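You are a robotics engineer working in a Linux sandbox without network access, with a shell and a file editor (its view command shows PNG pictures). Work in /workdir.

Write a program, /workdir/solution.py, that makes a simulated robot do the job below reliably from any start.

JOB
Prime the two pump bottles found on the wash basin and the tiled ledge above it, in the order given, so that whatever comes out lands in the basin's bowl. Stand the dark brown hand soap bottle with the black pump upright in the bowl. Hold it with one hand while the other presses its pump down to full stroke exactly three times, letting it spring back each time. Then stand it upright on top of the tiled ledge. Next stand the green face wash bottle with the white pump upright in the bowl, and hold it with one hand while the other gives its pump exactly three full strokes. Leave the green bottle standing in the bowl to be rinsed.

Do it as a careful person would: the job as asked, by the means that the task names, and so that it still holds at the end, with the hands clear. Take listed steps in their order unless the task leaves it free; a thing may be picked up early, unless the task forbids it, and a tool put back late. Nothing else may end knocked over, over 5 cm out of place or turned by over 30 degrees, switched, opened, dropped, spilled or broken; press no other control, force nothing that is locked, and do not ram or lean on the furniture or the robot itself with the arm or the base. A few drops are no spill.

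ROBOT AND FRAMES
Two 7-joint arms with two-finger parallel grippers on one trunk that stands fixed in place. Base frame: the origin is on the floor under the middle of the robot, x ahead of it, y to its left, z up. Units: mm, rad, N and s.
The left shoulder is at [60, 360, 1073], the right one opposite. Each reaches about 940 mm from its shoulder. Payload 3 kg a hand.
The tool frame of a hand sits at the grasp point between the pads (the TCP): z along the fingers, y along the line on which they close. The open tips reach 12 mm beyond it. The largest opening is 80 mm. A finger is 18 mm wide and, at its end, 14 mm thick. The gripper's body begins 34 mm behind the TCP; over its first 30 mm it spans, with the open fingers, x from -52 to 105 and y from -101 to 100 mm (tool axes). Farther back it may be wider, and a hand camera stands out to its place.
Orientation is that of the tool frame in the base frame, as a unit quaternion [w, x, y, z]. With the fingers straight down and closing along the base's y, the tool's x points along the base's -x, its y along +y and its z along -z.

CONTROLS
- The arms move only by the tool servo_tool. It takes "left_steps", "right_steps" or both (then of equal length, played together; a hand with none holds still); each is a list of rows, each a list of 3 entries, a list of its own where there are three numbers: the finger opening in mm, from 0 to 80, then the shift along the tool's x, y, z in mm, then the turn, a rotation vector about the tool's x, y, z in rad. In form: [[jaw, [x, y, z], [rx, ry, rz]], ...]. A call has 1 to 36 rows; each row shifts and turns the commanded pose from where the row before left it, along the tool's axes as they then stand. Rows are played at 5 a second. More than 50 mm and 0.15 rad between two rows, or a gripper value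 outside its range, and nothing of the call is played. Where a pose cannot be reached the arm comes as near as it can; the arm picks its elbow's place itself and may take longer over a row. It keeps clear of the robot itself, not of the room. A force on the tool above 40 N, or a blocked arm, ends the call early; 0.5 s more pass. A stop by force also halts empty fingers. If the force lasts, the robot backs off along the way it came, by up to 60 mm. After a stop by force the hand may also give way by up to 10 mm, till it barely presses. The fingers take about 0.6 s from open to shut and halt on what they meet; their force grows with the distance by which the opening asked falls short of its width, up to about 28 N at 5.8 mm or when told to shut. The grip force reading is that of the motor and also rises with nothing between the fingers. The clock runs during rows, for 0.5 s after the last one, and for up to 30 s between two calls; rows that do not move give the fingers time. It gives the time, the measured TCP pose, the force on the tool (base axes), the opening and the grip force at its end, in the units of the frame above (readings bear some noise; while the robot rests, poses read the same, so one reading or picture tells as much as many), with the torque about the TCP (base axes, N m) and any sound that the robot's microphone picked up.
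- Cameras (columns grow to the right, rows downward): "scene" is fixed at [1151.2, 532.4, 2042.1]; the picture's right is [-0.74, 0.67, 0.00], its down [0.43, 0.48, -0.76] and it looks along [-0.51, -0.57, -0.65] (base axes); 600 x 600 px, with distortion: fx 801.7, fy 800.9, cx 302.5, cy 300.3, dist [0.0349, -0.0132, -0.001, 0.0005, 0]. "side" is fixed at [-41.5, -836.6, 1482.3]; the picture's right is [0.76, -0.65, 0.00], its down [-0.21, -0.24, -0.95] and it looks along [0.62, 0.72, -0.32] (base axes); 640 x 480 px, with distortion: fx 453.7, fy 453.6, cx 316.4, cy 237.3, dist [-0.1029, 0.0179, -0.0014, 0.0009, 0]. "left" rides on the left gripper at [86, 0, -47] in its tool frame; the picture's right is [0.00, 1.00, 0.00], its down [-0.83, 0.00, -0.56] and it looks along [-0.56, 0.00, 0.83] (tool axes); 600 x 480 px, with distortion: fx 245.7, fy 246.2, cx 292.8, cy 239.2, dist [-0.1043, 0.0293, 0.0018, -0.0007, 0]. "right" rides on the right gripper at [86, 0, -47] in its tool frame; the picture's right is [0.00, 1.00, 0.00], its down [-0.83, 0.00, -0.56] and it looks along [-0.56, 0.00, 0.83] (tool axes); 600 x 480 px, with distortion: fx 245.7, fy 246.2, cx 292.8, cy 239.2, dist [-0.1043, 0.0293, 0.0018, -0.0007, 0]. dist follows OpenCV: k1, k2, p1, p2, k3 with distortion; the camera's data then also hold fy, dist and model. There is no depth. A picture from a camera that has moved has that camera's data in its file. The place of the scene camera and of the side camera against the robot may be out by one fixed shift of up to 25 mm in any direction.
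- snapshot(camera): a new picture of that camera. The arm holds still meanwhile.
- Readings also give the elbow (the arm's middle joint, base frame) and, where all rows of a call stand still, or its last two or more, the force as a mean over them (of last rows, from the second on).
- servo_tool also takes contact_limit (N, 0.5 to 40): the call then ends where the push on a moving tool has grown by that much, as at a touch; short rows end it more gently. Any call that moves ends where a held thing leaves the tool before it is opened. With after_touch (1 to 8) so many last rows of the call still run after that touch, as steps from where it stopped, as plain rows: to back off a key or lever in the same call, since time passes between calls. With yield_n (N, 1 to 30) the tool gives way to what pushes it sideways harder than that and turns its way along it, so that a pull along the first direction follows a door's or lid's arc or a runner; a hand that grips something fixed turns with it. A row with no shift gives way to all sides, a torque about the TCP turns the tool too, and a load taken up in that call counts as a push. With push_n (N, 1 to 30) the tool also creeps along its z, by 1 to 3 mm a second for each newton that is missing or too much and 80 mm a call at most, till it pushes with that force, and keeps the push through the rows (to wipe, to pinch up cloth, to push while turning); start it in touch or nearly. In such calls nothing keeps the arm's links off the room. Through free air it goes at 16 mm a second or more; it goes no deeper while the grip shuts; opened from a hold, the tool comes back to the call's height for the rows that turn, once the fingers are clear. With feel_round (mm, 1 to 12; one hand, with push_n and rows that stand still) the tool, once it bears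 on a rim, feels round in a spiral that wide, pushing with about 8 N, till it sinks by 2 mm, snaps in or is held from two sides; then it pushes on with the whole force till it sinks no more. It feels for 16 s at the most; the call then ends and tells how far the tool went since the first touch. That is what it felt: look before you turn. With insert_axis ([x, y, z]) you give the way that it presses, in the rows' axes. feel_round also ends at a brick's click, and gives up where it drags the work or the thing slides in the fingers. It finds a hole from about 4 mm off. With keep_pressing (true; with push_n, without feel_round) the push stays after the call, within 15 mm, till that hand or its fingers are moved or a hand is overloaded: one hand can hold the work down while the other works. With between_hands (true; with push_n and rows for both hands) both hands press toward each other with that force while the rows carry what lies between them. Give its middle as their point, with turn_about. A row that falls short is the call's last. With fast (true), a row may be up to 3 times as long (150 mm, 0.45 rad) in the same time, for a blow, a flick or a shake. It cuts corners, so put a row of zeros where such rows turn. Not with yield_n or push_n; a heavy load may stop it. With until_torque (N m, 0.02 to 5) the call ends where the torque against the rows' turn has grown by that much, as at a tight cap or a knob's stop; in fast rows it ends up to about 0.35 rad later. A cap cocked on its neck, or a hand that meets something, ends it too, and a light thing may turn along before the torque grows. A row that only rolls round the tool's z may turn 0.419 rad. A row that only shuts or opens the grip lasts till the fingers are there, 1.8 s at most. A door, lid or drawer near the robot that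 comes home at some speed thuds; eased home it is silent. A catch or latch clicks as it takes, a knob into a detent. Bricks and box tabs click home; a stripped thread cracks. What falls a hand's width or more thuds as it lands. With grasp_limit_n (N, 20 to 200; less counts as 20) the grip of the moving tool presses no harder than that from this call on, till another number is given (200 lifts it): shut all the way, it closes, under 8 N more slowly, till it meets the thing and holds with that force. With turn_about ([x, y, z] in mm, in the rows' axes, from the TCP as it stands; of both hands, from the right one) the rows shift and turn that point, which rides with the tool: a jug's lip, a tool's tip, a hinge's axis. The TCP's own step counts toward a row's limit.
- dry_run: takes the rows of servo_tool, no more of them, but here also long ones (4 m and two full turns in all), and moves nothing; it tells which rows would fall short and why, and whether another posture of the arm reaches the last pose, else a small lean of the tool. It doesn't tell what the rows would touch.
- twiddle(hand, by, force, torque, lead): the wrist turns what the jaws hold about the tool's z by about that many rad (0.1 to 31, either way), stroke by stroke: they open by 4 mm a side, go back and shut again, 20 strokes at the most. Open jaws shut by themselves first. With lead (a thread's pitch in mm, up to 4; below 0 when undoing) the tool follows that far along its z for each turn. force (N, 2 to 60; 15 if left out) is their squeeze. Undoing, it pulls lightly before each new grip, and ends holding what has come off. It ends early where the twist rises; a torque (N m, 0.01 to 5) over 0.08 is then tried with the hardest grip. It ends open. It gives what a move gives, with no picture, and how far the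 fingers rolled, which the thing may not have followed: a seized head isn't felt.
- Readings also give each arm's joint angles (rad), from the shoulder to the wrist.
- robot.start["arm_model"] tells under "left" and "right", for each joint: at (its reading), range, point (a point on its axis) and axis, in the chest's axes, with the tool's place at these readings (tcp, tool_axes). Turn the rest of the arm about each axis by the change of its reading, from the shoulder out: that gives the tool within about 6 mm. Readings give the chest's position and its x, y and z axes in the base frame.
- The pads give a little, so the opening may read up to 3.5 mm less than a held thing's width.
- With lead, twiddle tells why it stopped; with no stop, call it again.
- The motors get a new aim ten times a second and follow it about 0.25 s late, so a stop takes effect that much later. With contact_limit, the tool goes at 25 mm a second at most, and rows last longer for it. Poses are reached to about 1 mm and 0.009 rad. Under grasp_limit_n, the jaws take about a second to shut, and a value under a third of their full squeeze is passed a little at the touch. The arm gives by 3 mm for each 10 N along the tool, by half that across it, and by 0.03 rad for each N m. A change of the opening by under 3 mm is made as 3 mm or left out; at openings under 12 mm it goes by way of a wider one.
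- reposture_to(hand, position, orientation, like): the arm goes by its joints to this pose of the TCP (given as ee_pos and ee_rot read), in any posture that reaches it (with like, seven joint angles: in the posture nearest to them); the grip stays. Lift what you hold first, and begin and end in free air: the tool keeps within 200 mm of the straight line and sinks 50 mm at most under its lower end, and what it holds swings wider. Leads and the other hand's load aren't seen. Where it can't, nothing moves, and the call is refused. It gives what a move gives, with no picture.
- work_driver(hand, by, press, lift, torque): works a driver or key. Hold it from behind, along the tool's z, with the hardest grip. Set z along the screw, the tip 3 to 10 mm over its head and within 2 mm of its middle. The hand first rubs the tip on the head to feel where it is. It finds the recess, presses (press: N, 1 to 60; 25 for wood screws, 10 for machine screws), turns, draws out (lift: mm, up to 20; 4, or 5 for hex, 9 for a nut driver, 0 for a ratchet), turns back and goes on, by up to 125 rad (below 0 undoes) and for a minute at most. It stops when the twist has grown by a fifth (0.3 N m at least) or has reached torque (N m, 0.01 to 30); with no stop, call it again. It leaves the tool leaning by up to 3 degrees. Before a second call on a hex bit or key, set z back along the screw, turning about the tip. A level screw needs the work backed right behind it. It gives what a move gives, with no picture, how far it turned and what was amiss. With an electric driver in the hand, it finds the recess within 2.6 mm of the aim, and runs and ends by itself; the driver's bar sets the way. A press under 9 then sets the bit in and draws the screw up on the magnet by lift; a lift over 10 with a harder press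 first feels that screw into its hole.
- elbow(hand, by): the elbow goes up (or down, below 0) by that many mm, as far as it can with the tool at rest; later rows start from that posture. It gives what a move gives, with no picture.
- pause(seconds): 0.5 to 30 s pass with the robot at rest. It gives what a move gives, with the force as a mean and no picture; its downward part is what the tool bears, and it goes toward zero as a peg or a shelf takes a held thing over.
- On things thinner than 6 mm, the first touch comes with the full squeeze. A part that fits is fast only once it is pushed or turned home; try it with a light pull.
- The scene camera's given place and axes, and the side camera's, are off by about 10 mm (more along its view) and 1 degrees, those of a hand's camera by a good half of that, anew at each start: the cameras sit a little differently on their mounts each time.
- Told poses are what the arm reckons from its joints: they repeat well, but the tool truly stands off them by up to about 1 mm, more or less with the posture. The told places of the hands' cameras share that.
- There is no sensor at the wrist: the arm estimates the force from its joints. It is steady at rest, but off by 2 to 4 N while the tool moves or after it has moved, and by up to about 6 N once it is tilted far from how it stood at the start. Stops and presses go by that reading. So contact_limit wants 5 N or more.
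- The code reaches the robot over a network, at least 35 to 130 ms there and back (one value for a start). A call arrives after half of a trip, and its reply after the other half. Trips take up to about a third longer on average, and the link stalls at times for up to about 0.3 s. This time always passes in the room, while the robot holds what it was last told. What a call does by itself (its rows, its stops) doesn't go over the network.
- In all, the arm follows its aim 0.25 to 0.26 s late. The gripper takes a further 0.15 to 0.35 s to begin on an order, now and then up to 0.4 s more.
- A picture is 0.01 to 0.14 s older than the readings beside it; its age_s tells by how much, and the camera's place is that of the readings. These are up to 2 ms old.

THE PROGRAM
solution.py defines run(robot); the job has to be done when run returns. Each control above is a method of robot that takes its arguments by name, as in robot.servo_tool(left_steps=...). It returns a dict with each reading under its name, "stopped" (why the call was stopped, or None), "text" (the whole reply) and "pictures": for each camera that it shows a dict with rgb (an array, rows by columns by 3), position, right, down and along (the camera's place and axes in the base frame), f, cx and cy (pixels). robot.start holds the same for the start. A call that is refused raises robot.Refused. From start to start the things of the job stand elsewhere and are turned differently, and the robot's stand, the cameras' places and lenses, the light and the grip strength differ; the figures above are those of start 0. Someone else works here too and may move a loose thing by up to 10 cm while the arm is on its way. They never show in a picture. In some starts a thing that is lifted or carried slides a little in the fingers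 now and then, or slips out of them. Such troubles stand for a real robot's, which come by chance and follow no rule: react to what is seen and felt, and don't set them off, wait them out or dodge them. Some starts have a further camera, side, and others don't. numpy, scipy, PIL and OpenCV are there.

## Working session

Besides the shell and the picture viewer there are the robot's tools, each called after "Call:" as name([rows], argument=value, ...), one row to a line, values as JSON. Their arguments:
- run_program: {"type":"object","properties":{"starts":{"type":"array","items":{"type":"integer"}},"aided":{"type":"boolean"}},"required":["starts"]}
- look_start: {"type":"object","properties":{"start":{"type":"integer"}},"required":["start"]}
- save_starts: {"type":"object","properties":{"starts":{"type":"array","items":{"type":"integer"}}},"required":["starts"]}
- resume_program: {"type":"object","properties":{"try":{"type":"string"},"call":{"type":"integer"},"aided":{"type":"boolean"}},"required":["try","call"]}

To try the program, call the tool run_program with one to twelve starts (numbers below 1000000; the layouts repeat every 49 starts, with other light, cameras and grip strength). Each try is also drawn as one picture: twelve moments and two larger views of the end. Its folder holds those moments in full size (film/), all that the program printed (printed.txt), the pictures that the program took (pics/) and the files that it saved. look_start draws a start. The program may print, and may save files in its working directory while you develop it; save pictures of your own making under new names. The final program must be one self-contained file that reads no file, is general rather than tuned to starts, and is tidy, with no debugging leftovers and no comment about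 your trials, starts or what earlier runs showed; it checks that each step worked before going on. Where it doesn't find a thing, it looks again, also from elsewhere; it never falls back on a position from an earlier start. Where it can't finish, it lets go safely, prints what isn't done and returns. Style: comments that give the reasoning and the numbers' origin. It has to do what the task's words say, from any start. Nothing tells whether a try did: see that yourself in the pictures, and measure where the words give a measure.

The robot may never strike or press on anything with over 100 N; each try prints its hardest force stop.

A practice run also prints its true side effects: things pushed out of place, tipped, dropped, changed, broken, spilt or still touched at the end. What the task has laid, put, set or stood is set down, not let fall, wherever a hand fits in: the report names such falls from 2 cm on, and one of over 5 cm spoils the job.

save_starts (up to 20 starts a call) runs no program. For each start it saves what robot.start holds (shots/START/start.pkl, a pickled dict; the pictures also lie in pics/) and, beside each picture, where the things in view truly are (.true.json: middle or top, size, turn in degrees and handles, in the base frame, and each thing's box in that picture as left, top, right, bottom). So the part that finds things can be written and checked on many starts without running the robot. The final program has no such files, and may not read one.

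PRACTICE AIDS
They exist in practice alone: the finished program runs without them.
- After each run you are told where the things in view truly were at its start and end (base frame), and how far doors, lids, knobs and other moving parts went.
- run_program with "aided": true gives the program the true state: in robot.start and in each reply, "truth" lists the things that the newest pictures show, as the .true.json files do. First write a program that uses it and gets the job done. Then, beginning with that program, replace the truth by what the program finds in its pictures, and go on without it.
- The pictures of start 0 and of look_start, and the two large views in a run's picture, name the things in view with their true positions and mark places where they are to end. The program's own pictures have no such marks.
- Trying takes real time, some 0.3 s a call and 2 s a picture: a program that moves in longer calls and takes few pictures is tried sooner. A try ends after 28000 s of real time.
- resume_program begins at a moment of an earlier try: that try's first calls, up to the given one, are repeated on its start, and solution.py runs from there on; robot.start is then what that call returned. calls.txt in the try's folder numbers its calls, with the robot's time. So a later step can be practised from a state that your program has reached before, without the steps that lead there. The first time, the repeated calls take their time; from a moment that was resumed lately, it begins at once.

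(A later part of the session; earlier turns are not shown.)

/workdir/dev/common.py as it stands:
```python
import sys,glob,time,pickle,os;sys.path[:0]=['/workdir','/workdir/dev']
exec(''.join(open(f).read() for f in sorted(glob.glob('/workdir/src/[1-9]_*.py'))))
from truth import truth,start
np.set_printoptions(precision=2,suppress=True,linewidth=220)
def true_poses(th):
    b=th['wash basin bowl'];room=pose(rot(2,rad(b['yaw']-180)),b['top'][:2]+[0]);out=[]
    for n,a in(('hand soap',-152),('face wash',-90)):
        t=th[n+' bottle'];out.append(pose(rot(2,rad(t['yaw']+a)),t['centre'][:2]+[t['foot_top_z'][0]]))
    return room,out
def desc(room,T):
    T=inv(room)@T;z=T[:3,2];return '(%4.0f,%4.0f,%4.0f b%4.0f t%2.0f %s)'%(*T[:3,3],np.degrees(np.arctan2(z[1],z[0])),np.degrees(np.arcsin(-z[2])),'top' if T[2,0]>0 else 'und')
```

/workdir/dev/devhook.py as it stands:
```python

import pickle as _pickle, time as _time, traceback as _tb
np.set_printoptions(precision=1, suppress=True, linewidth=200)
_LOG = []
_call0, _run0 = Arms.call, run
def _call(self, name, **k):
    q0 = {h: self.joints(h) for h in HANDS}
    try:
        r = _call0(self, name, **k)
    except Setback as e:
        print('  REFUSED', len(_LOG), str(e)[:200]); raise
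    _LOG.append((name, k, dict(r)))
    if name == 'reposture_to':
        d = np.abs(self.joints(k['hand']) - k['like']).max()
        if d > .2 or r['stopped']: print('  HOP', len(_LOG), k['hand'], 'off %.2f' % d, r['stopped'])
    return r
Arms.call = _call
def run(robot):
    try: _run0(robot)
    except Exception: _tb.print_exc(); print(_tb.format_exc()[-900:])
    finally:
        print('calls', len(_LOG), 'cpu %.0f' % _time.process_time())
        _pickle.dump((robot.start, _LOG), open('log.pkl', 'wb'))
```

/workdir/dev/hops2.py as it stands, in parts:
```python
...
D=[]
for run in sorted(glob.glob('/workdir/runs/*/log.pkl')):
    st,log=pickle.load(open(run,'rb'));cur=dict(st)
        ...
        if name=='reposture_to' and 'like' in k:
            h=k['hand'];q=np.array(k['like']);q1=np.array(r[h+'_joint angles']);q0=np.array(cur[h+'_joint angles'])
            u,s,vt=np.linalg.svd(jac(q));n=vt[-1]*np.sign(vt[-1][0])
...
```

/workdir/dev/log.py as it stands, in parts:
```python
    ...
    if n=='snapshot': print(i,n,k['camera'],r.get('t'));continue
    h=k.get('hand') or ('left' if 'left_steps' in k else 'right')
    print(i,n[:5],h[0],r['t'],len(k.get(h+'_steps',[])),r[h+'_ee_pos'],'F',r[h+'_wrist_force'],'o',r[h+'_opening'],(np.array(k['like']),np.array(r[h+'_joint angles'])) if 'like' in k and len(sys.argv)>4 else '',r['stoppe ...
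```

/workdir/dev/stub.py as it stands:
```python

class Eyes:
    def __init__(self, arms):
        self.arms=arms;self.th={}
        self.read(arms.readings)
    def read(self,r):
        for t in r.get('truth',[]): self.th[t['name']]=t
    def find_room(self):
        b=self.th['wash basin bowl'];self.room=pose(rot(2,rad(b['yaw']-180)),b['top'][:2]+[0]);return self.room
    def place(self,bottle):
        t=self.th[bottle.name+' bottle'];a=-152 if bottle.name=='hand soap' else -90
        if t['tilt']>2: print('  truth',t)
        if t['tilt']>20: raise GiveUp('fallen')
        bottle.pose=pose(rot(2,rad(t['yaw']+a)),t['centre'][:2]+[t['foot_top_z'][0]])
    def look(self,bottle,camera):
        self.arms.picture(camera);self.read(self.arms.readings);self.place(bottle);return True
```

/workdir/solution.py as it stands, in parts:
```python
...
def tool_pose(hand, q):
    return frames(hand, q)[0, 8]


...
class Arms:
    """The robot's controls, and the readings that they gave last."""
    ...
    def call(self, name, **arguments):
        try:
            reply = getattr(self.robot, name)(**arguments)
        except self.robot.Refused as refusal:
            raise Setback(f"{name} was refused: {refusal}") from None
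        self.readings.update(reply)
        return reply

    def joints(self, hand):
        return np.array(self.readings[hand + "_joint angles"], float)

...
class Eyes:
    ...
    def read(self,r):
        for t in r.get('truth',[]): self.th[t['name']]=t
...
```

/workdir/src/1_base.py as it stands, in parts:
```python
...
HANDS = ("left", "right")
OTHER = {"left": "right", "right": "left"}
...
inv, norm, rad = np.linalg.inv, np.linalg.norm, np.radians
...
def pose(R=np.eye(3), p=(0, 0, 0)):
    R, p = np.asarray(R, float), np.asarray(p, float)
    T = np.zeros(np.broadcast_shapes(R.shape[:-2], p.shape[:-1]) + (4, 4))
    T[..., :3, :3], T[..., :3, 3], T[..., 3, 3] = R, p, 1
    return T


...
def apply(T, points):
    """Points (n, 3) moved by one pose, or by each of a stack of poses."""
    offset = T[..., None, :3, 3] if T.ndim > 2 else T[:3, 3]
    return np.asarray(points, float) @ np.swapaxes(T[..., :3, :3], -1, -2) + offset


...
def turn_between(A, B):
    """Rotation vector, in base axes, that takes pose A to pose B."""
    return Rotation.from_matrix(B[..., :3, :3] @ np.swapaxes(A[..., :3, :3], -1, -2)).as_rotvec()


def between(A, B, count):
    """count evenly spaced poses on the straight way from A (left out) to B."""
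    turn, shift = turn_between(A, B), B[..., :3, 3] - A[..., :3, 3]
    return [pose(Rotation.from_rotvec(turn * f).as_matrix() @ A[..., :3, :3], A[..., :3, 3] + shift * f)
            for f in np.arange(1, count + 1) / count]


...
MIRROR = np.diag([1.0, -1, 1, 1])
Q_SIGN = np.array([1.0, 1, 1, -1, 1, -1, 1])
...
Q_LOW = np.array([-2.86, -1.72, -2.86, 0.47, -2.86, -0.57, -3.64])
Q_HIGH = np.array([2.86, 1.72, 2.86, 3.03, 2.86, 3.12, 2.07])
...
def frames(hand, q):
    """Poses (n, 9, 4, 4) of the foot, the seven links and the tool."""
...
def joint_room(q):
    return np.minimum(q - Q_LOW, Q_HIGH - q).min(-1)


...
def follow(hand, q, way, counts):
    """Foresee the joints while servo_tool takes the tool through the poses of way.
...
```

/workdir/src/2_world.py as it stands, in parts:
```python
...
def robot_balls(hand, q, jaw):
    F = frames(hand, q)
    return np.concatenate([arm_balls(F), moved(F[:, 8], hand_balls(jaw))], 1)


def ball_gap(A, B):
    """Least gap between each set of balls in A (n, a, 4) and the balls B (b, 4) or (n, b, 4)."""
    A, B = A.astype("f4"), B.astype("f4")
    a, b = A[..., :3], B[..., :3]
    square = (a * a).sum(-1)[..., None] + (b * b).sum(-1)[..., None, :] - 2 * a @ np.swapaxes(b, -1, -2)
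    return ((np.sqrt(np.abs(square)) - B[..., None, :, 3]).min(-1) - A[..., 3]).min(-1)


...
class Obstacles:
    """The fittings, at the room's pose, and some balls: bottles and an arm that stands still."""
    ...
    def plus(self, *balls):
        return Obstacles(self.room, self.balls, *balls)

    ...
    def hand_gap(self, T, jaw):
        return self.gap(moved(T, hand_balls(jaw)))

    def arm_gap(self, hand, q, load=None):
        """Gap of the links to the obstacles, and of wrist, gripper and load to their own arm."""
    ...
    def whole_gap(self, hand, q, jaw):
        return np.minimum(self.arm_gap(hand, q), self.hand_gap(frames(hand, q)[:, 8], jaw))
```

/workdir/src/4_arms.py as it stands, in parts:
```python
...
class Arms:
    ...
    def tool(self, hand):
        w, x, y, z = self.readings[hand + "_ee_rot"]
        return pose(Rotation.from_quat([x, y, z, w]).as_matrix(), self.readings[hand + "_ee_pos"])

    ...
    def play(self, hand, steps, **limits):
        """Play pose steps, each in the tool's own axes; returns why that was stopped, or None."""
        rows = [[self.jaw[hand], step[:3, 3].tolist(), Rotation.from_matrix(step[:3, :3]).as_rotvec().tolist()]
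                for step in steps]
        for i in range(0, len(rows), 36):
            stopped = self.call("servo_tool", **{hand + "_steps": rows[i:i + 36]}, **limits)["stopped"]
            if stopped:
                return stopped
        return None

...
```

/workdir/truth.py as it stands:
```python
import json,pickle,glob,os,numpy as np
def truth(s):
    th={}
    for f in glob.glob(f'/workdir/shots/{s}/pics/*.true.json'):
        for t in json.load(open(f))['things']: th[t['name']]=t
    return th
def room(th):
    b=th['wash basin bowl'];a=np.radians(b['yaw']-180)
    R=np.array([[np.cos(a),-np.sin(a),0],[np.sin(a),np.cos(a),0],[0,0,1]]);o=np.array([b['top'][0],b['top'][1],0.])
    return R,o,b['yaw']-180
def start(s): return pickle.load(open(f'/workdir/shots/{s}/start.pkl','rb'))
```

```bash
cd /workdir; cat > dev/exp3.py <<'E'

np.set_printoptions(precision=2, suppress=True, linewidth=200)
def run(robot):
    A=Arms(robot)
    def hop(h,q,like=None,tag=''):
        q=np.array(q,float);T=tool_pose(h,q);x,y,z,w=Rotation.from_matrix(T[:3,:3]).as_quat().tolist();t=A.readings['t']
        try:
            r=A.call("reposture_to",hand=h,position=T[:3,3].tolist(),orientation=[w,x,y,z],like=(q if like is None else like).tolist())
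            print(tag,q,'d',A.joints(h)-q,'t %.1f'%(r['t']-t),r['stopped'] or '')
        except Setback as e: print(tag,q,e)
    import pickle
    a=np.array([-0.66,-0.41,0.93,2.19,1.73,1.93,-2.43]);b=np.array(B29)
    hop('right',b,tag='same');hop('right',b,tag='again');hop('right',a,tag='back')
    for f in (.25,.5,.75,.9,1,1.1): hop('right',a+f*(b-a),tag='f%.2f'%f)
    for i in range(7):
        hop('right',b+.06*np.eye(7)[i],tag='j%d'%i)
E
python3 - <<'E'
import pickle
st,log=pickle.load(open('/workdir/runs/006_start2/log.pkl','rb'))
t=''.join(open(f'/workdir/src/{f}.py').read() for f in('1_base','2_world','4_arms'))
open('/workdir/solution.py','w').write(t+f"\nB29={log[28][1]['like']}\n"+open('/workdir/dev/exp3.py').read())
E
sed -n 26,31p runs/006_start2/calls.txt | cut -c1-200
```

```text
26 65.0 s reposture_to
27 67.3 s reposture_to
28 68.8 s reposture_to
29 75.1 s reposture_to
30 77.8 s reposture_to
31 79.5 s reposture_to
```

Call:
resume_program(try="006_start2", call=28)

```text
start 2: the program ran to its end; ended at 96 s after 16 calls; force stops 0; side effects: none; picture: runs/007_start2/film.png
truly, at the start (base frame, mm): hand soap bottle middle [596.0, -59.0, 949.0], turned 179.0 degrees; wash basin bowl top [360.0, 5.0, 766.0], turned 180.0 degrees; hand soap pump middle [602.0, -56.0, 1041.0], slid to -0.0 (shut 0.0, open 11.0); tiled ledge top [750.0, -350.0, 1195.0], turned 180.0 degrees; face wash bottle middle [730.0, 171.0, 1261.0], turned 127.0 degrees; face wash pump middle [734.0, 174.0, 1349.0], slid to -0.0 (shut 0.0, open 11.0)
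truly, at the end (base frame, mm): hand soap bottle middle [370.0, 86.0, 836.0], turned -138.0 degrees; wash basin bowl top [360.0, 5.0, 766.0], turned 180.0 degrees; hand soap pump middle [372.0, 92.0, 928.0], slid to -0.0 (shut 0.0, open 11.0); tiled ledge top [750.0, -350.0, 1195.0], turned 180.0 degrees; face wash bottle middle [730.0, 171.0, 1261.0], turned 127.0 degrees; face wash pump middle [734.0, 174.0, 1349.0], slid to -0.0 (shut 0.0, open 11.0); vanity mirror glass middle [456.0, 870.0, 1050.0], turned to 0.0 degrees (shut 0.0, open 50.0)
truly, parts that move: hand soap pump slides from 0 (shut) to 11 (open) mm: -0 at the start, -0 to -0 on the way, -0 at the end; face wash pump slides from 0 (shut) to 11 (open) mm: -0 at the start, -0 to -0 on the way, -0 at the end; basin tap lever turns from 0 (shut) to 24 (open) degrees: -0 at the start, -0 to -0 on the way, -0 at the end; basin tap collar turns from -45 (shut) to 45 (open) degrees: 0 at the start, 0 to 0 on the way, 0 at the end; vanity mirror glass turns from 0 (shut) to 50 (open) degrees: 0 at the start, 0 to 0 on the way, 0 at the end; dental wall cabinet right door turns from 0 (shut) to 100 (open) degrees: 0 at the start, 0 to 0 on the way, 0 at the end
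same [-0.47 -0.45  1.23  2.35  2.3   1.99 -2.97] d [ 2.77 -0.04 -2.48 -0.07 -0.57 -0.74 -0.29] t 6.3 
again [-0.47 -0.45  1.23  2.35  2.3   1.99 -2.97] d [ 0.02  0.03 -0.01 -0.   -0.02 -0.02 -0.02] t 5.2 
back [-0.66 -0.41  0.93  2.19  1.73  1.93 -2.43] d [ 0.08  0.04 -0.05 -0.   -0.03 -0.04 -0.01] t 2.3 
f0.25 [-0.61 -0.42  1.    2.23  1.87  1.95 -2.57] d [ 0.07  0.03 -0.05 -0.   -0.03 -0.04 -0.01] t 1.1 
f0.50 [-0.57 -0.43  1.08  2.27  2.02  1.96 -2.7 ] d [-0.02 -0.02  0.01  0.    0.01  0.01  0.01] t 1.8 
f0.75 [-0.52 -0.44  1.15  2.31  2.16  1.98 -2.84] d [ 0.05  0.05 -0.03 -0.01 -0.04 -0.04 -0.02] t 1.0 
f0.90 [-0.49 -0.45  1.2   2.33  2.24  1.99 -2.92] d [ 0.    0.01 -0.   -0.   -0.   -0.   -0.  ] t 1.0 
f1.00 [-0.47 -0.45  1.23  2.35  2.3   1.99 -2.97] d [ 0.02  0.01 -0.01  0.   -0.01 -0.02 -0.01] t 1.0 
f1.10 [-0.45 -0.46  1.26  2.36  2.36  2.   -3.03] d [ 0.03  0.05 -0.02 -0.01 -0.04 -0.03 -0.03] t 0.9 
j0 [-0.41 -0.45  1.23  2.35  2.3   1.99 -2.97] d [ 0.04  0.05 -0.03 -0.   -0.04 -0.03 -0.02] t 0.8 
j1 [-0.47 -0.39  1.23  2.35  2.3   1.99 -2.97] d [ 0.    0.01 -0.   -0.   -0.01 -0.    0.  ] t 1.0 
j2 [-0.47 -0.45  1.29  2.35  2.3   1.99 -2.97] d [ 0.01  0.02 -0.01  0.   -0.01 -0.01 -0.01] t 0.9 
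j3 [-0.47 -0.45  1.23  2.41  2.3   1.99 -2.97] d [ 0.01  0.02 -0.01 -0.   -0.02 -0.01 -0.01] t 0.9 
j4 [-0.47 -0.45  1.23  2.35  2.36  1.99 -2.97] d [ 0.04  0.04 -0.03 -0.   -0.03 -0.03 -0.02] t 1.0 
j5 [-0.47 -0.45  1.23  2.35  2.3   2.05 -2.97] d [ 0.04  0.04 -0.02 -0.   -0.03 -0.03 -0.02] t 0.9 
j6 [-0.47 -0.45  1.23  2.35  2.3   1.99 -2.91] d [ 0.02  0.02 -0.01 -0.   -0.02 -0.01 -0.02] t 0.9
```

```bash
cd /workdir; cat > dev/hops3.py <<'E'
from hops2 import *
R=[]
for d in D:
    h=d[2];Q=np.linspace(d[3],d[4],21);F=frames(h,Q);P=F[:,8,:3,3];L=np.linspace(P[0],P[-1],21)
    ot=robot_balls(OTHER[h],d[9],80)[0]
    ob=Obstacles(pose(p=(5000,0,0)))
    R.append((d[0],d[1],np.abs(d[5]-d[4]).max(),np.abs(d[3]-d[4]).max(),norm(P[-1]-P[0]),min(P[0,2],P[-1,2])-P[:,2].min(),norm(P-L,axis=1).max(),ball_gap(robot_balls(h,Q,80),ot).min(),ob.whole_gap(h,Q,80).min(),np.degrees(norm(turn_between(F[0,8],F[-1,8])))))
print('run call off step dist sink dev other self turn')
for r in sorted(R,key=lambda r:-r[2])[:6]:print(r[0],r[1],np.array(r[2:]))
print(np.percentile(np.array([r[2:] for r in R]),[0,10,50,90,100],axis=0))
E
python3 dev/hops3.py
```

```text
run call off step dist sink dev other self turn
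006 29 [  2.78   0.61 207.09   0.    14.77 145.52  85.02  37.89]
005 2 [  1.05   0.75 157.18   0.    13.33 237.95 186.71  46.  ]
006 36 [  0.34   0.64 255.37   0.    35.32 205.9  198.79  40.73]
006 4 [  0.19   0.67 175.57   0.     7.1  296.74 186.17  38.79]
005 141 [  0.15   0.61 144.7    0.    15.09 508.75 221.27  37.47]
006 79 [  0.14   0.44 250.09   0.    14.7  440.35 181.02  23.44]
[[  0.     0.02   3.71   0.     0.04  20.49  27.42   0.11]
 [  0.01   0.2   19.64   0.     0.66  69.01  90.53   7.15]
 [  0.03   0.58 136.32   0.    10.09 280.19 184.63  37.89]
 [  0.09   0.75 267.58   0.    27.86 454.96 215.28  60.27]
 [  2.78   1.09 430.62  71.66  74.11 537.74 265.55  97.61]]
```

```bash
cd /workdir; python3 - <<'E'
t=open('/workdir/solution.py').read()
i=t.index("    hop('right',b,tag='same')")
t=t[:i]+'''    def hop2(q,like,tag):
        T=tool_pose('right',q);x,y,z,w=Rotation.from_matrix(T[:3,:3]).as_quat().tolist();t=A.readings['t']
        r=A.call("reposture_to",hand='right',position=T[:3,3].tolist(),orientation=[w,x,y,z],**({} if like is None else dict(like=like.tolist())))
        print(tag,q,'d',A.joints('right')-q,'t %.1f'%(r['t']-t))
    a=A.joints('right')
    hop2(b,None,'nolike');hop('right',a,tag='  back')
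    for f in (1,1,1,.9,1.1,1.3,.7):
        hop('right',a+f*(b-a),tag='f%.2f'%f);hop('right',a,tag='  back')
'''
open('/workdir/solution.py','w').write(t)
E
```

```text
(no output)
```

Call:
resume_program(try="006_start2", call=28)

```text
start 2: the program ran to its end; ended at 121 s after 16 calls; force stops 0; side effects: none; picture: runs/008_start2/film.png
truly, at the start (base frame, mm): hand soap bottle middle [596.0, -59.0, 949.0], turned 179.0 degrees; wash basin bowl top [360.0, 5.0, 766.0], turned 180.0 degrees; hand soap pump middle [602.0, -56.0, 1041.0], slid to -0.0 (shut 0.0, open 11.0); tiled ledge top [750.0, -350.0, 1195.0], turned 180.0 degrees; face wash bottle middle [730.0, 171.0, 1261.0], turned 127.0 degrees; face wash pump middle [734.0, 174.0, 1349.0], slid to -0.0 (shut 0.0, open 11.0)
truly, at the end (base frame, mm): hand soap bottle middle [370.0, 86.0, 836.0], turned -138.0 degrees; wash basin bowl top [360.0, 5.0, 766.0], turned 180.0 degrees; hand soap pump middle [372.0, 92.0, 928.0], slid to -0.0 (shut 0.0, open 11.0); tiled ledge top [750.0, -350.0, 1195.0], turned 180.0 degrees; face wash bottle middle [730.0, 171.0, 1261.0], turned 127.0 degrees; face wash pump middle [734.0, 174.0, 1349.0], slid to -0.0 (shut 0.0, open 11.0); basin tap lever middle [580.0, 17.0, 1009.0], turned to -0.0 degrees (shut 0.0, open 24.0); basin tap collar middle [598.0, 17.0, 989.0], turned to 0.0 degrees (shut -45.0, open 45.0); vanity mirror glass middle [456.0, 870.0, 1050.0], turned to 0.0 degrees (shut 0.0, open 50.0)
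truly, parts that move: hand soap pump slides from 0 (shut) to 11 (open) mm: -0 at the start, -0 to -0 on the way, -0 at the end; face wash pump slides from 0 (shut) to 11 (open) mm: -0 at the start, -0 to -0 on the way, -0 at the end; basin tap lever turns from 0 (shut) to 24 (open) degrees: -0 at the start, -0 to -0 on the way, -0 at the end; basin tap collar turns from -45 (shut) to 45 (open) degrees: 0 at the start, 0 to 0 on the way, 0 at the end; vanity mirror glass turns from 0 (shut) to 50 (open) degrees: 0 at the start, 0 to 0 on the way, 0 at the end
nolike [-0.47 -0.45  1.23  2.35  2.3   1.99 -2.97] d [ 2.77 -0.04 -2.48 -0.07 -0.57 -0.74 -0.29] t 6.3
  back [-0.59 -0.38  0.87  2.19  1.7   1.89 -2.43] d [ 0.07  0.03 -0.05 -0.   -0.03 -0.03 -0.  ] t 5.3 
f1.00 [-0.47 -0.45  1.23  2.35  2.3   1.99 -2.97] d [ 2.77 -0.02 -2.48 -0.07 -0.57 -0.73 -0.28] t 5.4 
  back [-0.59 -0.38  0.87  2.19  1.7   1.89 -2.43] d [ 0.07  0.03 -0.05 -0.   -0.03 -0.03 -0.  ] t 5.4 
f1.00 [-0.47 -0.45  1.23  2.35  2.3   1.99 -2.97] d [ 2.78 -0.03 -2.49 -0.07 -0.57 -0.73 -0.29] t 5.3 
  back [-0.59 -0.38  0.87  2.19  1.7   1.89 -2.43] d [ 0.07  0.03 -0.06 -0.   -0.03 -0.03 -0.  ] t 5.4 
f1.00 [-0.47 -0.45  1.23  2.35  2.3   1.99 -2.97] d [ 2.77 -0.03 -2.49 -0.07 -0.57 -0.73 -0.29] t 5.3 
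  back [-0.59 -0.38  0.87  2.19  1.7   1.89 -2.43] d [ 0.07  0.03 -0.05 -0.   -0.03 -0.03  0.  ] t 5.5 
f0.90 [-0.48 -0.45  1.19  2.33  2.24  1.98 -2.92] d [ 0.44  0.24 -0.36 -0.02 -0.2  -0.2  -0.12] t 1.6 
  back [-0.59 -0.38  0.87  2.19  1.7   1.89 -2.43] d [ 0.07  0.03 -0.05 -0.   -0.03 -0.03 -0.  ] t 1.7 
f1.10 [-0.46 -0.46  1.27  2.36  2.36  2.   -3.03] reposture_to was refused: it found no way there; nothing moved
  back [-0.59 -0.38  0.87  2.19  1.7   1.89 -2.43] d [ 0.07  0.03 -0.05 -0.   -0.03 -0.03 -0.  ] t 0.9 
f1.30 [-0.44 -0.47  1.34  2.4   2.48  2.03 -3.14] reposture_to was refused: it found no way there; nothing moved
  back [-0.59 -0.38  0.87  2.19  1.7   1.89 -2.43] d [ 0.07  0.03 -0.05 -0.   -0.03 -0.03 -0.  ] t 0.9 
f0.70 [-0.51 -0.43  1.12  2.3   2.12  1.96 -2.81] d [ 0.06  0.04 -0.04 -0.   -0.04 -0.04 -0.02] t 1.4 
  back [-0.59 -0.38  0.87  2.19  1.7   1.89 -2.43] d [ 0.04  0.02 -0.03  0.   -0.01 -0.02  0.  ] t 2.0
```

```bash
cd /workdir; python3 - <<'E'
t=open('/workdir/solution.py').read()
i=t.index("    hop2(b,None")
t=t[:i]+'''    print('left',A.joints('left'))
    def test(s,tag):
        import io,contextlib
        with contextlib.redirect_stdout(io.StringIO()):
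            for _ in range(3):
                hop('right',s)
                if np.abs(A.joints('right')-s).max()<.15:break
        print('from',A.joints('right')-b,end=' ');hop('right',b,tag=tag)
    for i in (0,2,4,6):
        s=a.copy();s[i]=b[i];test(s,'without j%d'%i)
    for i in (2,4,6):
        s=b.copy();s[i]=a[i];test(s,'only j%d'%i)
    hop('left',A.joints('left')+[.5,.5,0,0,0,0,0]);hop('left',A.joints('left')+[.5,.3,0,0,0,0,0]);test(a,'left moved')
'''
open('/workdir/solution.py','w').write(t)
E
```

```text
(no output)
```

Call:
resume_program(try="006_start2", call=28)

```text
start 2: the program ran to its end; ended at 121 s after 18 calls; force stops 0; side effects: sonic brush tipped; brush head on the floor; sonic brush was pushed out of place; toothpaste is still touched; brush head was dropped, not set down; picture: runs/009_start2/film.png
truly, at the start (base frame, mm): hand soap bottle middle [596.0, -59.0, 949.0], turned 179.0 degrees; wash basin bowl top [360.0, 5.0, 766.0], turned 180.0 degrees; hand soap pump middle [602.0, -56.0, 1041.0], slid to -0.0 (shut 0.0, open 11.0); tiled ledge top [750.0, -350.0, 1195.0], turned 180.0 degrees; face wash bottle middle [730.0, 171.0, 1261.0], turned 127.0 degrees; face wash pump middle [734.0, 174.0, 1349.0], slid to -0.0 (shut 0.0, open 11.0)
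truly, at the end (base frame, mm): hand soap bottle middle [370.0, 86.0, 836.0], turned -138.0 degrees; wash basin bowl top [360.0, 5.0, 766.0], turned 180.0 degrees; hand soap pump middle [372.0, 92.0, 928.0], slid to -0.0 (shut 0.0, open 11.0); tiled ledge top [750.0, -350.0, 1195.0], turned 180.0 degrees; face wash bottle middle [730.0, 171.0, 1261.0], turned 127.0 degrees; face wash pump middle [734.0, 174.0, 1349.0], slid to -0.0 (shut 0.0, open 11.0); toothpaste tube middle [622.0, 555.0, 924.0], turned -100.0 degrees; toothpaste cap middle [621.0, 551.0, 861.0], turned -100.0 degrees; spare brush head middle [412.0, 570.0, 857.0], turned -90.0 degrees; spare brush head middle [412.0, 605.0, 857.0], turned -90.0 degrees; tooth mug middle [520.0, 710.0, 900.0], turned 180.0 degrees; spare brush head middle [412.0, 640.0, 857.0], turned -90.0 degrees; toothbrush charger middle [700.0, 610.0, 867.0], turned -90.0 degrees; flosser wand middle [659.0, 722.0, 959.0], turned -90.0 degrees; basin plug middle [600.0, 250.0, 893.0], turned 180.0 degrees; toothbrush charger cord middle [811.0, 610.0, 889.0]
truly, parts that move: hand soap pump slides from 0 (shut) to 11 (open) mm: -0 at the start, -0 to -0 on the way, -0 at the end; face wash pump slides from 0 (shut) to 11 (open) mm: -0 at the start, -0 to -0 on the way, -0 at the end; basin tap lever turns from 0 (shut) to 24 (open) degrees: -0 at the start, -0 to -0 on the way, -0 at the end; basin tap collar turns from -45 (shut) to 45 (open) degrees: 0 at the start, 0 to 0 on the way, 0 at the end; vanity mirror glass turns from 0 (shut) to 50 (open) degrees: 0 at the start, 0 to 0 on the way, 0 at the end; electric toothbrush power button slides from 0 (shut) to 3 (open) mm: -0 at the start, -0 to -0 on the way, -0 at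 the end; lit vanity mirror light button slides from 0 (shut) to 3 (open) mm: -0 at the start, -0 to -0 on the way, -0 at the end
left [-1.25 -0.3   0.02  1.7   0.01  1.74 -0.81]
from [ 0.01  0.08 -0.37 -0.16 -0.61 -0.11  0.54] without j0 [-0.47 -0.45  1.23  2.35  2.3   1.99 -2.97] d [ 2.78 -0.03 -2.49 -0.07 -0.57 -0.73 -0.28] t 5.3 
from [-0.05  0.13 -0.04 -0.16 -0.65 -0.16  0.54] without j2 [-0.47 -0.45  1.23  2.35  2.3   1.99 -2.97] d [ 0.03  0.03 -0.02  0.   -0.02 -0.02 -0.02] t 1.7 
from [-0.06  0.1  -0.4  -0.16 -0.02 -0.13  0.52] without j4 [-0.47 -0.45  1.23  2.35  2.3   1.99 -2.97] d [ 0.03  0.03 -0.02 -0.   -0.03 -0.02 -0.02] t 1.6 
from [-0.04  0.1  -0.41 -0.16 -0.63 -0.14 -0.  ] without j6 [-0.47 -0.45  1.23  2.35  2.3   1.99 -2.97] d [ 2.77 -0.02 -2.49 -0.07 -0.56 -0.72 -0.28] t 6.1 
from [ 0.01  0.   -0.37  0.   -0.   -0.   -0.  ] only j2 [-0.47 -0.45  1.23  2.35  2.3   1.99 -2.97] d [ 0.03  0.03 -0.02 -0.   -0.03 -0.02 -0.02] t 1.3 
from [ 0.06  0.06 -0.03 -0.   -0.65 -0.06 -0.01] only j4 [-0.47 -0.45  1.23  2.35  2.3   1.99 -2.97] d [ 0.03  0.03 -0.02 -0.   -0.03 -0.02 -0.02] t 1.6 
from [ 0.05  0.07 -0.04 -0.01 -0.05 -0.04  0.51] only j6 [-0.47 -0.45  1.23  2.35  2.3   1.99 -2.97] d [ 0.01  0.03 -0.01 -0.01 -0.02 -0.01 -0.02] t 1.6 
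 [-0.75  0.2   0.02  1.7   0.01  1.74 -0.81] d [ 0.01 -0.   -0.01  0.    0.   -0.    0.  ] t 1.8 
 [-0.24  0.5   0.01  1.71  0.01  1.74 -0.81] d [-0.1  -0.04 -0.02 -0.01 -0.01 -0.01 -0.01] t 2.4 stopped (left hand): the arm was blocked; the commanded pose is now the measured one
from [-0.07  0.09 -0.39 -0.16 -0.62 -0.12  0.54] left moved [-0.47 -0.45  1.23  2.35  2.3   1.99 -2.97] d [ 2.77 -0.02 -2.48 -0.06 -0.56 -0.73 -0.29] t 6.2
```

```bash
cd /workdir; cat > dev/hops4.py <<'E'
from common import *
R=[]
for run in sorted(glob.glob('/workdir/runs/*/log.pkl')):
    st,log=pickle.load(open(run,'rb'));cur=dict(st);prev=None
    for i,(name,k,r) in enumerate(log):
        if name=='reposture_to' and prev=='reposture_to':
            h=k['hand'];q1=np.array(r[h+'_joint angles']);q0=np.array(cur[h+'_joint angles'])
            R.append((np.abs(q1-q0).max(),r['t']-cur['t'],norm(np.subtract(r[h+'_ee_pos'],cur[h+'_ee_pos'])),i+1,np.abs(q1-k['like']).max()))
        cur.update(r);prev=name
R=np.array(R);A=np.c_[R[:,0],np.ones(len(R))];x=np.linalg.lstsq(A,R[:,1],rcond=None)[0];res=R[:,1]-A@x;print(x,len(R));print(np.sort(res).round(1))
print(R[res>.3])
E
python3 dev/hops4.py
```

```text
[1.72 0.8 ] 107
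[-0.5 -0.4 -0.4 -0.4 -0.4 -0.4 -0.3 -0.3 -0.3 -0.3 -0.3 -0.3 -0.3 -0.3 -0.3 -0.3 -0.3 -0.3 -0.2 -0.2 -0.2 -0.2 -0.2 -0.2 -0.2 -0.2 -0.2 -0.2 -0.2 -0.2 -0.2 -0.2 -0.1 -0.1 -0.1 -0.1 -0.1 -0.1 -0.1 -0.1 -0.1 -0.1 -0.1
 -0.1 -0.1 -0.1 -0.1 -0.1 -0.1 -0.1 -0.1 -0.1 -0.1 -0.1 -0.1 -0.1 -0.1 -0.1 -0.1 -0.1 -0.1 -0.1 -0.1 -0.  -0.  -0.  -0.  -0.  -0.  -0.  -0.  -0.  -0.  -0.  -0.  -0.  -0.   0.   0.   0.   0.   0.   0.   0.   0.   0.1
  0.1  0.1  0.1  0.1  0.2  0.3  0.5  0.5  0.5  0.5  0.6  0.6  0.6  0.7  0.7  0.7  0.7  0.8  1.   1.1  1.5]
[[  0.51   2.2  274.35  22.     0.02]
 [  0.58   2.5  158.34  24.     0.02]
 [  0.57   3.3  347.74  26.     0.02]
 [  0.56   2.3  315.6   27.     0.08]
 [  2.9    6.3  207.36  29.     2.78]
 [  0.63   2.7  123.6   30.     0.07]
 [  0.61   2.5  179.82  49.     0.03]
 [  0.45   2.1  240.2   78.     0.08]
 [  0.55   2.4  212.69  80.     0.  ]
 [  0.47   1.9  322.23  84.     0.11]
 [  0.6    2.5  309.87 120.     0.01]
 [  0.62   2.5  342.13 121.     0.03]
 [  0.48   2.7  379.29 122.     0.01]
 [  0.48   2.2   80.54 124.     0.04]
 [  0.34   2.1  249.49 168.     0.01]
 [  0.48   2.6  235.35 169.     0.13]]
```

```bash
cd /workdir; cat > dev/ctrl2.py <<'E'
from common import *
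def JJ(q):
    F=frames('right',q);axes=F[:,1:8,:3,2]*Q_SIGN[:,None]
    return F[:,8],np.concatenate([np.cross(axes,F[:,8:,:3,3]-F[:,1:8,:3,3])/300,axes],2)
def sim(h,q,rows,sub,its):
    q=q[None].copy();T=tool_pose(h,q)
    for j,s,r in rows:
        T1=T@pose(Rotation.from_rotvec(r).as_matrix(),s)
        for G in between(T,T1,sub):
            G=MIRROR@G@MIRROR if h=='left' else G
            for _ in range(its):
                X,J=JJ(q);e=np.c_[(G[:3,3]-X[:,:3,3])/300,turn_between(X,G)]
                q=q+(J@np.linalg.solve(np.swapaxes(J,1,2)@J+1e-6*np.eye(6),e[...,None]))[...,0]
        T=T1
    return q[0]
np.set_printoptions(precision=3)
for run in sys.argv[1:]:
    st,log=pickle.load(open(run+'/log.pkl','rb'));cur=dict(st)
    for i,(name,k,r) in enumerate(log):
        if name=='servo_tool' and not r['stopped']:
            h='left' if 'left_steps' in k else 'right';q0=np.array(cur[h+'_joint angles']);q1=np.array(r[h+'_joint angles']);rows=k[h+'_steps']
            if np.abs(q1-q0).max()>.35:
                n=np.linalg.svd(JJ(q1[None])[1][0].T)[2][-1]
                print(i+1,h[0],len(rows),'dq %.2f room %.2f'%(np.abs(q1-q0).max(),min(joint_room(q0),joint_room(q1))),'null err',np.array([n@(q1-sim(h,q0,rows,s,it)) for s,it in((1,2),(2,2),(8,1))]),'g %.2f'%(n@((Q_LOW+Q_HIGH)/2-q1)), 'dt %.1f'%(r['t']-cur['t']-len(rows)/5))
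        cur.update(r)
E
python3 dev/ctrl2.py runs/006_start2
```

```text
14 l 20 dq 0.64 room 0.87 null err [-0.019 -0.018 -0.017] g -1.15 dt 0.8
39 r 4 dq 0.39 room 0.21 null err [-0.024 -0.     0.016] g 1.85 dt 0.6
65 l 9 dq 0.47 room 0.43 null err [-0.006 -0.01  -0.012] g -0.95 dt 0.8
72 r 9 dq 0.67 room 0.21 null err [-0.017  0.015  0.037] g 0.51 dt 0.6
93 l 36 dq 1.14 room 0.95 null err [0.109 0.108 0.107] g 0.56 dt 0.6
94 l 10 dq 0.42 room 0.66 null err [-0.117 -0.12  -0.122] g 0.24 dt 0.6
109 l 36 dq 1.12 room 0.84 null err [-0.006  0.007  0.017] g -1.30 dt 0.6
131 r 5 dq 0.43 room 0.33 null err [-0.016  0.001  0.013] g 1.56 dt 0.6
157 l 8 dq 0.40 room 0.44 null err [-0.014 -0.018 -0.02 ] g -1.05 dt 0.8
164 r 10 dq 0.68 room 0.33 null err [-0.018 -0.002  0.011] g 0.63 dt 0.6
```

```bash
cd /workdir; python3 - <<'E'
import sys;sys.argv=['x'];sys.path.insert(0,'dev')
from ctrl2 import *
st,log=pickle.load(open('runs/006_start2/log.pkl','rb'));cur=dict(st)
for i,(name,k,r) in enumerate(log):
    if name=='servo_tool' and (i+1 in(14,92,93,94,95,96,99,100,109,110)):
        h='left';q0=np.array(cur[h+'_joint angles']);q1=np.array(r[h+'_joint angles']);rows=k[h+'_steps']
        print(i+1,len(rows),q1,r[h+'_ee_pos'],r[h+'_elbow'],'err',q1-sim(h,q0,rows,2,2))
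    cur.update(r)
E
```

```text
14 20 [ 1.319  0.007 -0.316  2.164 -0.548  1.669 -0.592] [369.6, 82.6, 1050.8] [105.1, 288.1, 1388.0] err [-0.012 -0.002  0.013  0.003 -0.003 -0.003  0.007]
92 5 [ 1.054  0.4    0.003  2.077 -0.656  1.749 -0.408] [370.6, 82.7, 933.8] [157.9, 187.0, 1332.0] err [-0.004 -0.002  0.004  0.    -0.002  0.001  0.002]
93 36 [ 0.925  0.073  0.017  1.543 -1.223  1.494 -1.55 ] [561.0, -9.0, 1374.3] [122.1, 274.9, 1381.9] err [-0.074 -0.002  0.078  0.001 -0.005  0.005  0.   ]
94 10 [ 0.808  0.414 -0.138  1.127 -1.093  1.084 -1.81 ] [717.8, -33.9, 1372.9] [207.0, 221.9, 1330.0] err [ 0.059  0.004 -0.092  0.     0.045 -0.02  -0.013]
95 3 [ 0.819  0.4   -0.143  1.196 -1.127  1.059 -1.745] [717.8, -37.1, 1350.7] [203.9, 223.1, 1331.9] err [ 0.002  0.002  0.002 -0.004 -0.001  0.001  0.004]
96 16 [ 0.82   0.382 -0.148  1.271 -1.157  1.033 -1.688] [717.5, -35.1, 1327.5] [200.9, 227.1, 1336.0] err [-0.004  0.001  0.003 -0.016  0.005  0.006 -0.014]
100 4 [ 0.969  0.103 -0.063  1.459 -1.199  1.278 -1.688] [581.1, -47.7, 1404.5] [129.1, 269.1, 1378.8] err [-0.006  0.002  0.007 -0.002 -0.004 -0.     0.002]
109 36 [ 1.436 -0.129 -0.258  2.189 -0.932  1.943 -0.822] [367.9, 95.3, 1160.5] [86.0, 325.0, 1397.0] err [ 0.005  0.006 -0.005 -0.008  0.003  0.006 -0.003]
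110 8 [ 1.468  0.155 -0.363  2.162 -0.745  1.799 -0.616] [368.9, 81.8, 1038.8] [102.1, 239.0, 1372.9] err [ 0.068  0.    -0.069  0.005  0.004 -0.009 -0.005]
```

```bash
cd /workdir; cat > dev/exp4.py <<'E'

def run(robot):
    A=Arms(robot);room=Eyes(A).find_room();rng=np.random.default_rng(1);ob=Obstacles(room,[[*apply(room,(380,v,1280)),100] for v in range(-250,251,50)],[[*apply(room,(230,v,970)),100] for v in range(-250,0,50)])
    for it in range(46):
        steps={};other=None;n=int(rng.choice([6,12,24]))
        for h in HANDS:
            q=A.joints(h);o=ob.plus(robot_balls(OTHER[h],A.joints(OTHER[h]),80)[0]) if other is None else ob.plus(other)
            G=np.clip(q+rng.normal(0,1,(150,7))*n*.04*np.array([1,.7,1,.7,1.3,1,1.3])+.15*(np.array([0,-.1,0,1.8,0,1.3,-.8])-q),Q_LOW+.3,Q_HIGH-.3)
            T0=A.tool(h);T=frames(h,G)[:,8]
            ok=(norm(T[:,:3,3]-T0[:3,3],axis=1)<n*35)&(norm(turn_between(T0,T),axis=1)<min(2.5,n*.12));T=T[ok]
            tr,room_=follow(h,q[None].repeat(len(T),0),[T],[16]);k=None
            for c in np.nonzero(room_>.3)[0]:
                if o.whole_gap(h,tr[c],80).min()>70:k=c;break
            if k is None: other=robot_balls(h,q,80)[0];continue
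            P=[T0]+between(T0,T[k],n);other=robot_balls(h,tr[k][::3],80).reshape(-1,4)
            steps[h+'_steps']=[[80.,(inv(a)@b)[:3,3].tolist(),Rotation.from_matrix((inv(a)@b)[:3,:3]).as_rotvec().tolist()] for a,b in zip(P,P[1:])]
        if steps:
            r=A.call('servo_tool',**steps)
            if r['stopped']:print(it,r['stopped'])
        if it%8==7:
            A.call('pause',seconds=2)
            for by in(-25,25):
                h=HANDS[it//8%2];q=A.joints(h);e=A.readings[h+'_elbow']
                try: r=A.call('elbow',hand=h,by=by);print('elbow',by,q,A.joints(h)-q,np.subtract(r[h+'_elbow'],e),r['stopped'])
                except Setback as e: print(e)
E
cat src/1_base.py src/2_world.py src/4_arms.py dev/stub.py dev/exp4.py dev/devhook.py | sed 's/precision=1/precision=2/' > solution.py
```

```text
(no output)
```

Call:
run_program(starts=[2], aided=true)

```text
start 2: the program ran to its end; ended at 44 s after 15 calls; force stops 0; side effects: none; picture: runs/010_start2/film.png
truly, at the start (base frame, mm): hand soap bottle middle [596.0, -59.0, 949.0], turned 179.0 degrees; wash basin bowl top [360.0, 5.0, 766.0], turned 180.0 degrees; hand soap pump middle [602.0, -56.0, 1041.0], slid to -0.0 (shut 0.0, open 11.0); tiled ledge top [750.0, -350.0, 1195.0], turned 180.0 degrees; face wash bottle middle [730.0, 171.0, 1261.0], turned 127.0 degrees; face wash pump middle [734.0, 174.0, 1349.0], slid to -0.0 (shut 0.0, open 11.0)
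truly, at the end (base frame, mm): hand soap bottle middle [596.0, -59.0, 949.0], turned 179.0 degrees; wash basin bowl top [360.0, 5.0, 766.0], turned 180.0 degrees; hand soap pump middle [602.0, -56.0, 1041.0], slid to -0.0 (shut 0.0, open 11.0); tiled ledge top [750.0, -350.0, 1195.0], turned 180.0 degrees; face wash bottle middle [730.0, 171.0, 1261.0], turned 127.0 degrees; face wash pump middle [734.0, 174.0, 1349.0], slid to -0.0 (shut 0.0, open 11.0)
truly, parts that move: hand soap pump slides from 0 (shut) to 11 (open) mm: -0 at the start, -0 to -0 on the way, -0 at the end; face wash pump slides from 0 (shut) to 11 (open) mm: -0 at the start, -0 to -0 on the way, -0 at the end
elbow -25 [ 0.7  -0.12  0.05  0.92  0.01  2.34  0.75] [-1.85 -0.39  0.84 -0.07  0.68  0.17 -0.49] [-16.9 -92.2 -20.7] None
elbow 25 [-1.15 -0.5   0.89  0.85  0.69  2.51  0.26] [ 0.92  0.33 -0.14  0.07 -0.52 -0.16  0.36] [ 1.8 70.  19.9] None
elbow -25 [ 0.56 -0.16  0.15  0.97  0.03  2.33  0.72] [-1.61 -0.35  0.69 -0.06  0.6   0.16 -0.48] [-17.   93.9 -22. ] None
elbow 25 [-1.06 -0.5   0.84  0.9   0.64  2.49  0.24] [ 0.98  0.3  -0.25  0.06 -0.48 -0.15  0.37] [  5.  -74.9  20.2] None
elbow -25 [-0.24 -0.18  0.75  0.92  0.17  2.35  0.62] [-0.91 -0.33  0.14 -0.07  0.52  0.16 -0.36] [ -2.  -69.  -19.9] None
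elbow 25 [-1.15 -0.5   0.89  0.85  0.69  2.51  0.26] [ 0.91  0.32 -0.14  0.07 -0.52 -0.16  0.36] [ 2.  69.1 19.7] None
elbow -25 [-0.08 -0.2   0.59  0.96  0.16  2.34  0.61] [-0.96 -0.29  0.25 -0.06  0.46  0.14 -0.36] [ -5.1  73.1 -18.8] None
elbow 25 [-1.04 -0.49  0.85  0.9   0.62  2.48  0.26] [ 1.02  0.3  -0.28  0.06 -0.48 -0.15  0.37] [  6.9 -75.1  19.9] None
elbow -25 [-0.24 -0.18  0.75  0.92  0.17  2.35  0.62] [-0.92 -0.33  0.14 -0.07  0.53  0.16 -0.37] [ -2.1 -71.1 -20.8] None
elbow 25 [-1.15 -0.51  0.89  0.85  0.7   2.51  0.26] [ 0.87  0.32 -0.11  0.07 -0.51 -0.16  0.36] [ 1.1 69.  20. ] None
calls 15 cpu 10
```

```bash
cd /workdir; python3 - <<'E'
import sys;sys.path.insert(0,'dev')
from common import *
st=start(2);room,_=true_poses(truth(2));ob=Obstacles(room)
for h in HANDS:
    q=np.array(st[h+'_joint angles']);F=frames(h,q);print(ob.arm_gap(h,q),ob.hand_gap(F[:,8],80),ob.plus(robot_balls(OTHER[h],np.array(st[OTHER[h]+'_joint angles']),80)[0]).whole_gap(h,q,80))
E
sed -i 's/min()>70:k=c/min()>min(70,o.whole_gap(h,q,80)[0]-2):k=c/; s/if it%8==7/if it%16==15/' dev/exp4.py; cat src/1_base.py src/2_world.py src/4_arms.py dev/stub.py dev/exp4.py dev/devhook.py | sed 's/precision=1/precision=2/' > solution.py
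```

```text
[157.8] [271.08] [38.74]
[165.01] [269.9] [38.74]
```

Call:
run_program(starts=[2], aided=true)

```text
start 2: the program ran to its end; ended at 173 s after 52 calls; force stops 1, the hardest at 56 N; side effects: none; picture: runs/011_start2/film.png
truly, at the start (base frame, mm): hand soap bottle middle [596.0, -59.0, 949.0], turned 179.0 degrees; wash basin bowl top [360.0, 5.0, 766.0], turned 180.0 degrees; hand soap pump middle [602.0, -56.0, 1041.0], slid to -0.0 (shut 0.0, open 11.0); tiled ledge top [750.0, -350.0, 1195.0], turned 180.0 degrees; face wash bottle middle [730.0, 171.0, 1261.0], turned 127.0 degrees; face wash pump middle [734.0, 174.0, 1349.0], slid to -0.0 (shut 0.0, open 11.0)
truly, at the end (base frame, mm): hand soap bottle middle [596.0, -59.0, 949.0], turned 179.0 degrees; wash basin bowl top [360.0, 5.0, 766.0], turned 180.0 degrees; hand soap pump middle [602.0, -56.0, 1041.0], slid to -0.0 (shut 0.0, open 11.0); tiled ledge top [750.0, -350.0, 1195.0], turned 180.0 degrees; face wash bottle middle [730.0, 171.0, 1261.0], turned 127.0 degrees; face wash pump middle [734.0, 174.0, 1349.0], slid to -0.0 (shut 0.0, open 11.0); empty plaster box middle [721.0, 358.0, 1222.0], turned -110.0 degrees
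truly, parts that move: hand soap pump slides from 0 (shut) to 11 (open) mm: -0 at the start, -0 to -0 on the way, -0 at the end; face wash pump slides from 0 (shut) to 11 (open) mm: -0 at the start, -0 to -0 on the way, -0 at the end; basin tap lever turns from 0 (shut) to 24 (open) degrees: -0 at the start, -0 to -0 on the way, -0 at the end; basin tap collar turns from -45 (shut) to 45 (open) degrees: 0 at the start, 0 to 0 on the way, 0 at the end; dental wall cabinet right door turns from 0 (shut) to 100 (open) degrees: 0 at the start, 0 to 0 on the way, 0 at the end; dental wall cabinet left door turns from 0 (shut) to 100 (open) degrees: 0 at the start, 0 to 0 on the way, 0 at the end; vanity mirror glass turns from 0 (shut) to 50 (open) degrees: 0 at the start, 0 to 0 on the way, 0 at the end; lit vanity mirror light button slides from 0 (shut) to 3 (open) mm: -0 at the start, -0 to -0 on the way, -0 at the end
elbow -25 [ 0.73 -1.11  0.24  1.86 -1.94  1.37  1.71] [-0.47 -0.09 -0.08 -0.02  0.32 -0.37  0.07] [-61.2  93.8 -21.2] None
elbow 25 [ 0.26 -1.2   0.17  1.84 -1.62  1.    1.77] [ 0.47  0.09  0.08  0.02 -0.33  0.37 -0.07] [ 62.  -96.   21.1] None
20 stopped in row 21 (left hand): the force on the tool passed its limit at 56 N (the readings are from after the stop); the commanded pose is now the measured one
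elbow -25 [ 0.94 -0.21 -0.61  1.3  -0.27  1.86 -0.22] [ 0.77 -0.26 -0.36 -0.03 -0.37  0.13  0.23] [ 42.  -64.  -19.6] None
elbow 25 [ 1.71 -0.47 -0.97  1.26 -0.63  2.    0.01] [-0.74  0.26  0.34  0.03  0.36 -0.13 -0.23] [-41.   63.   19.7] None
calls 52 cpu 2
```

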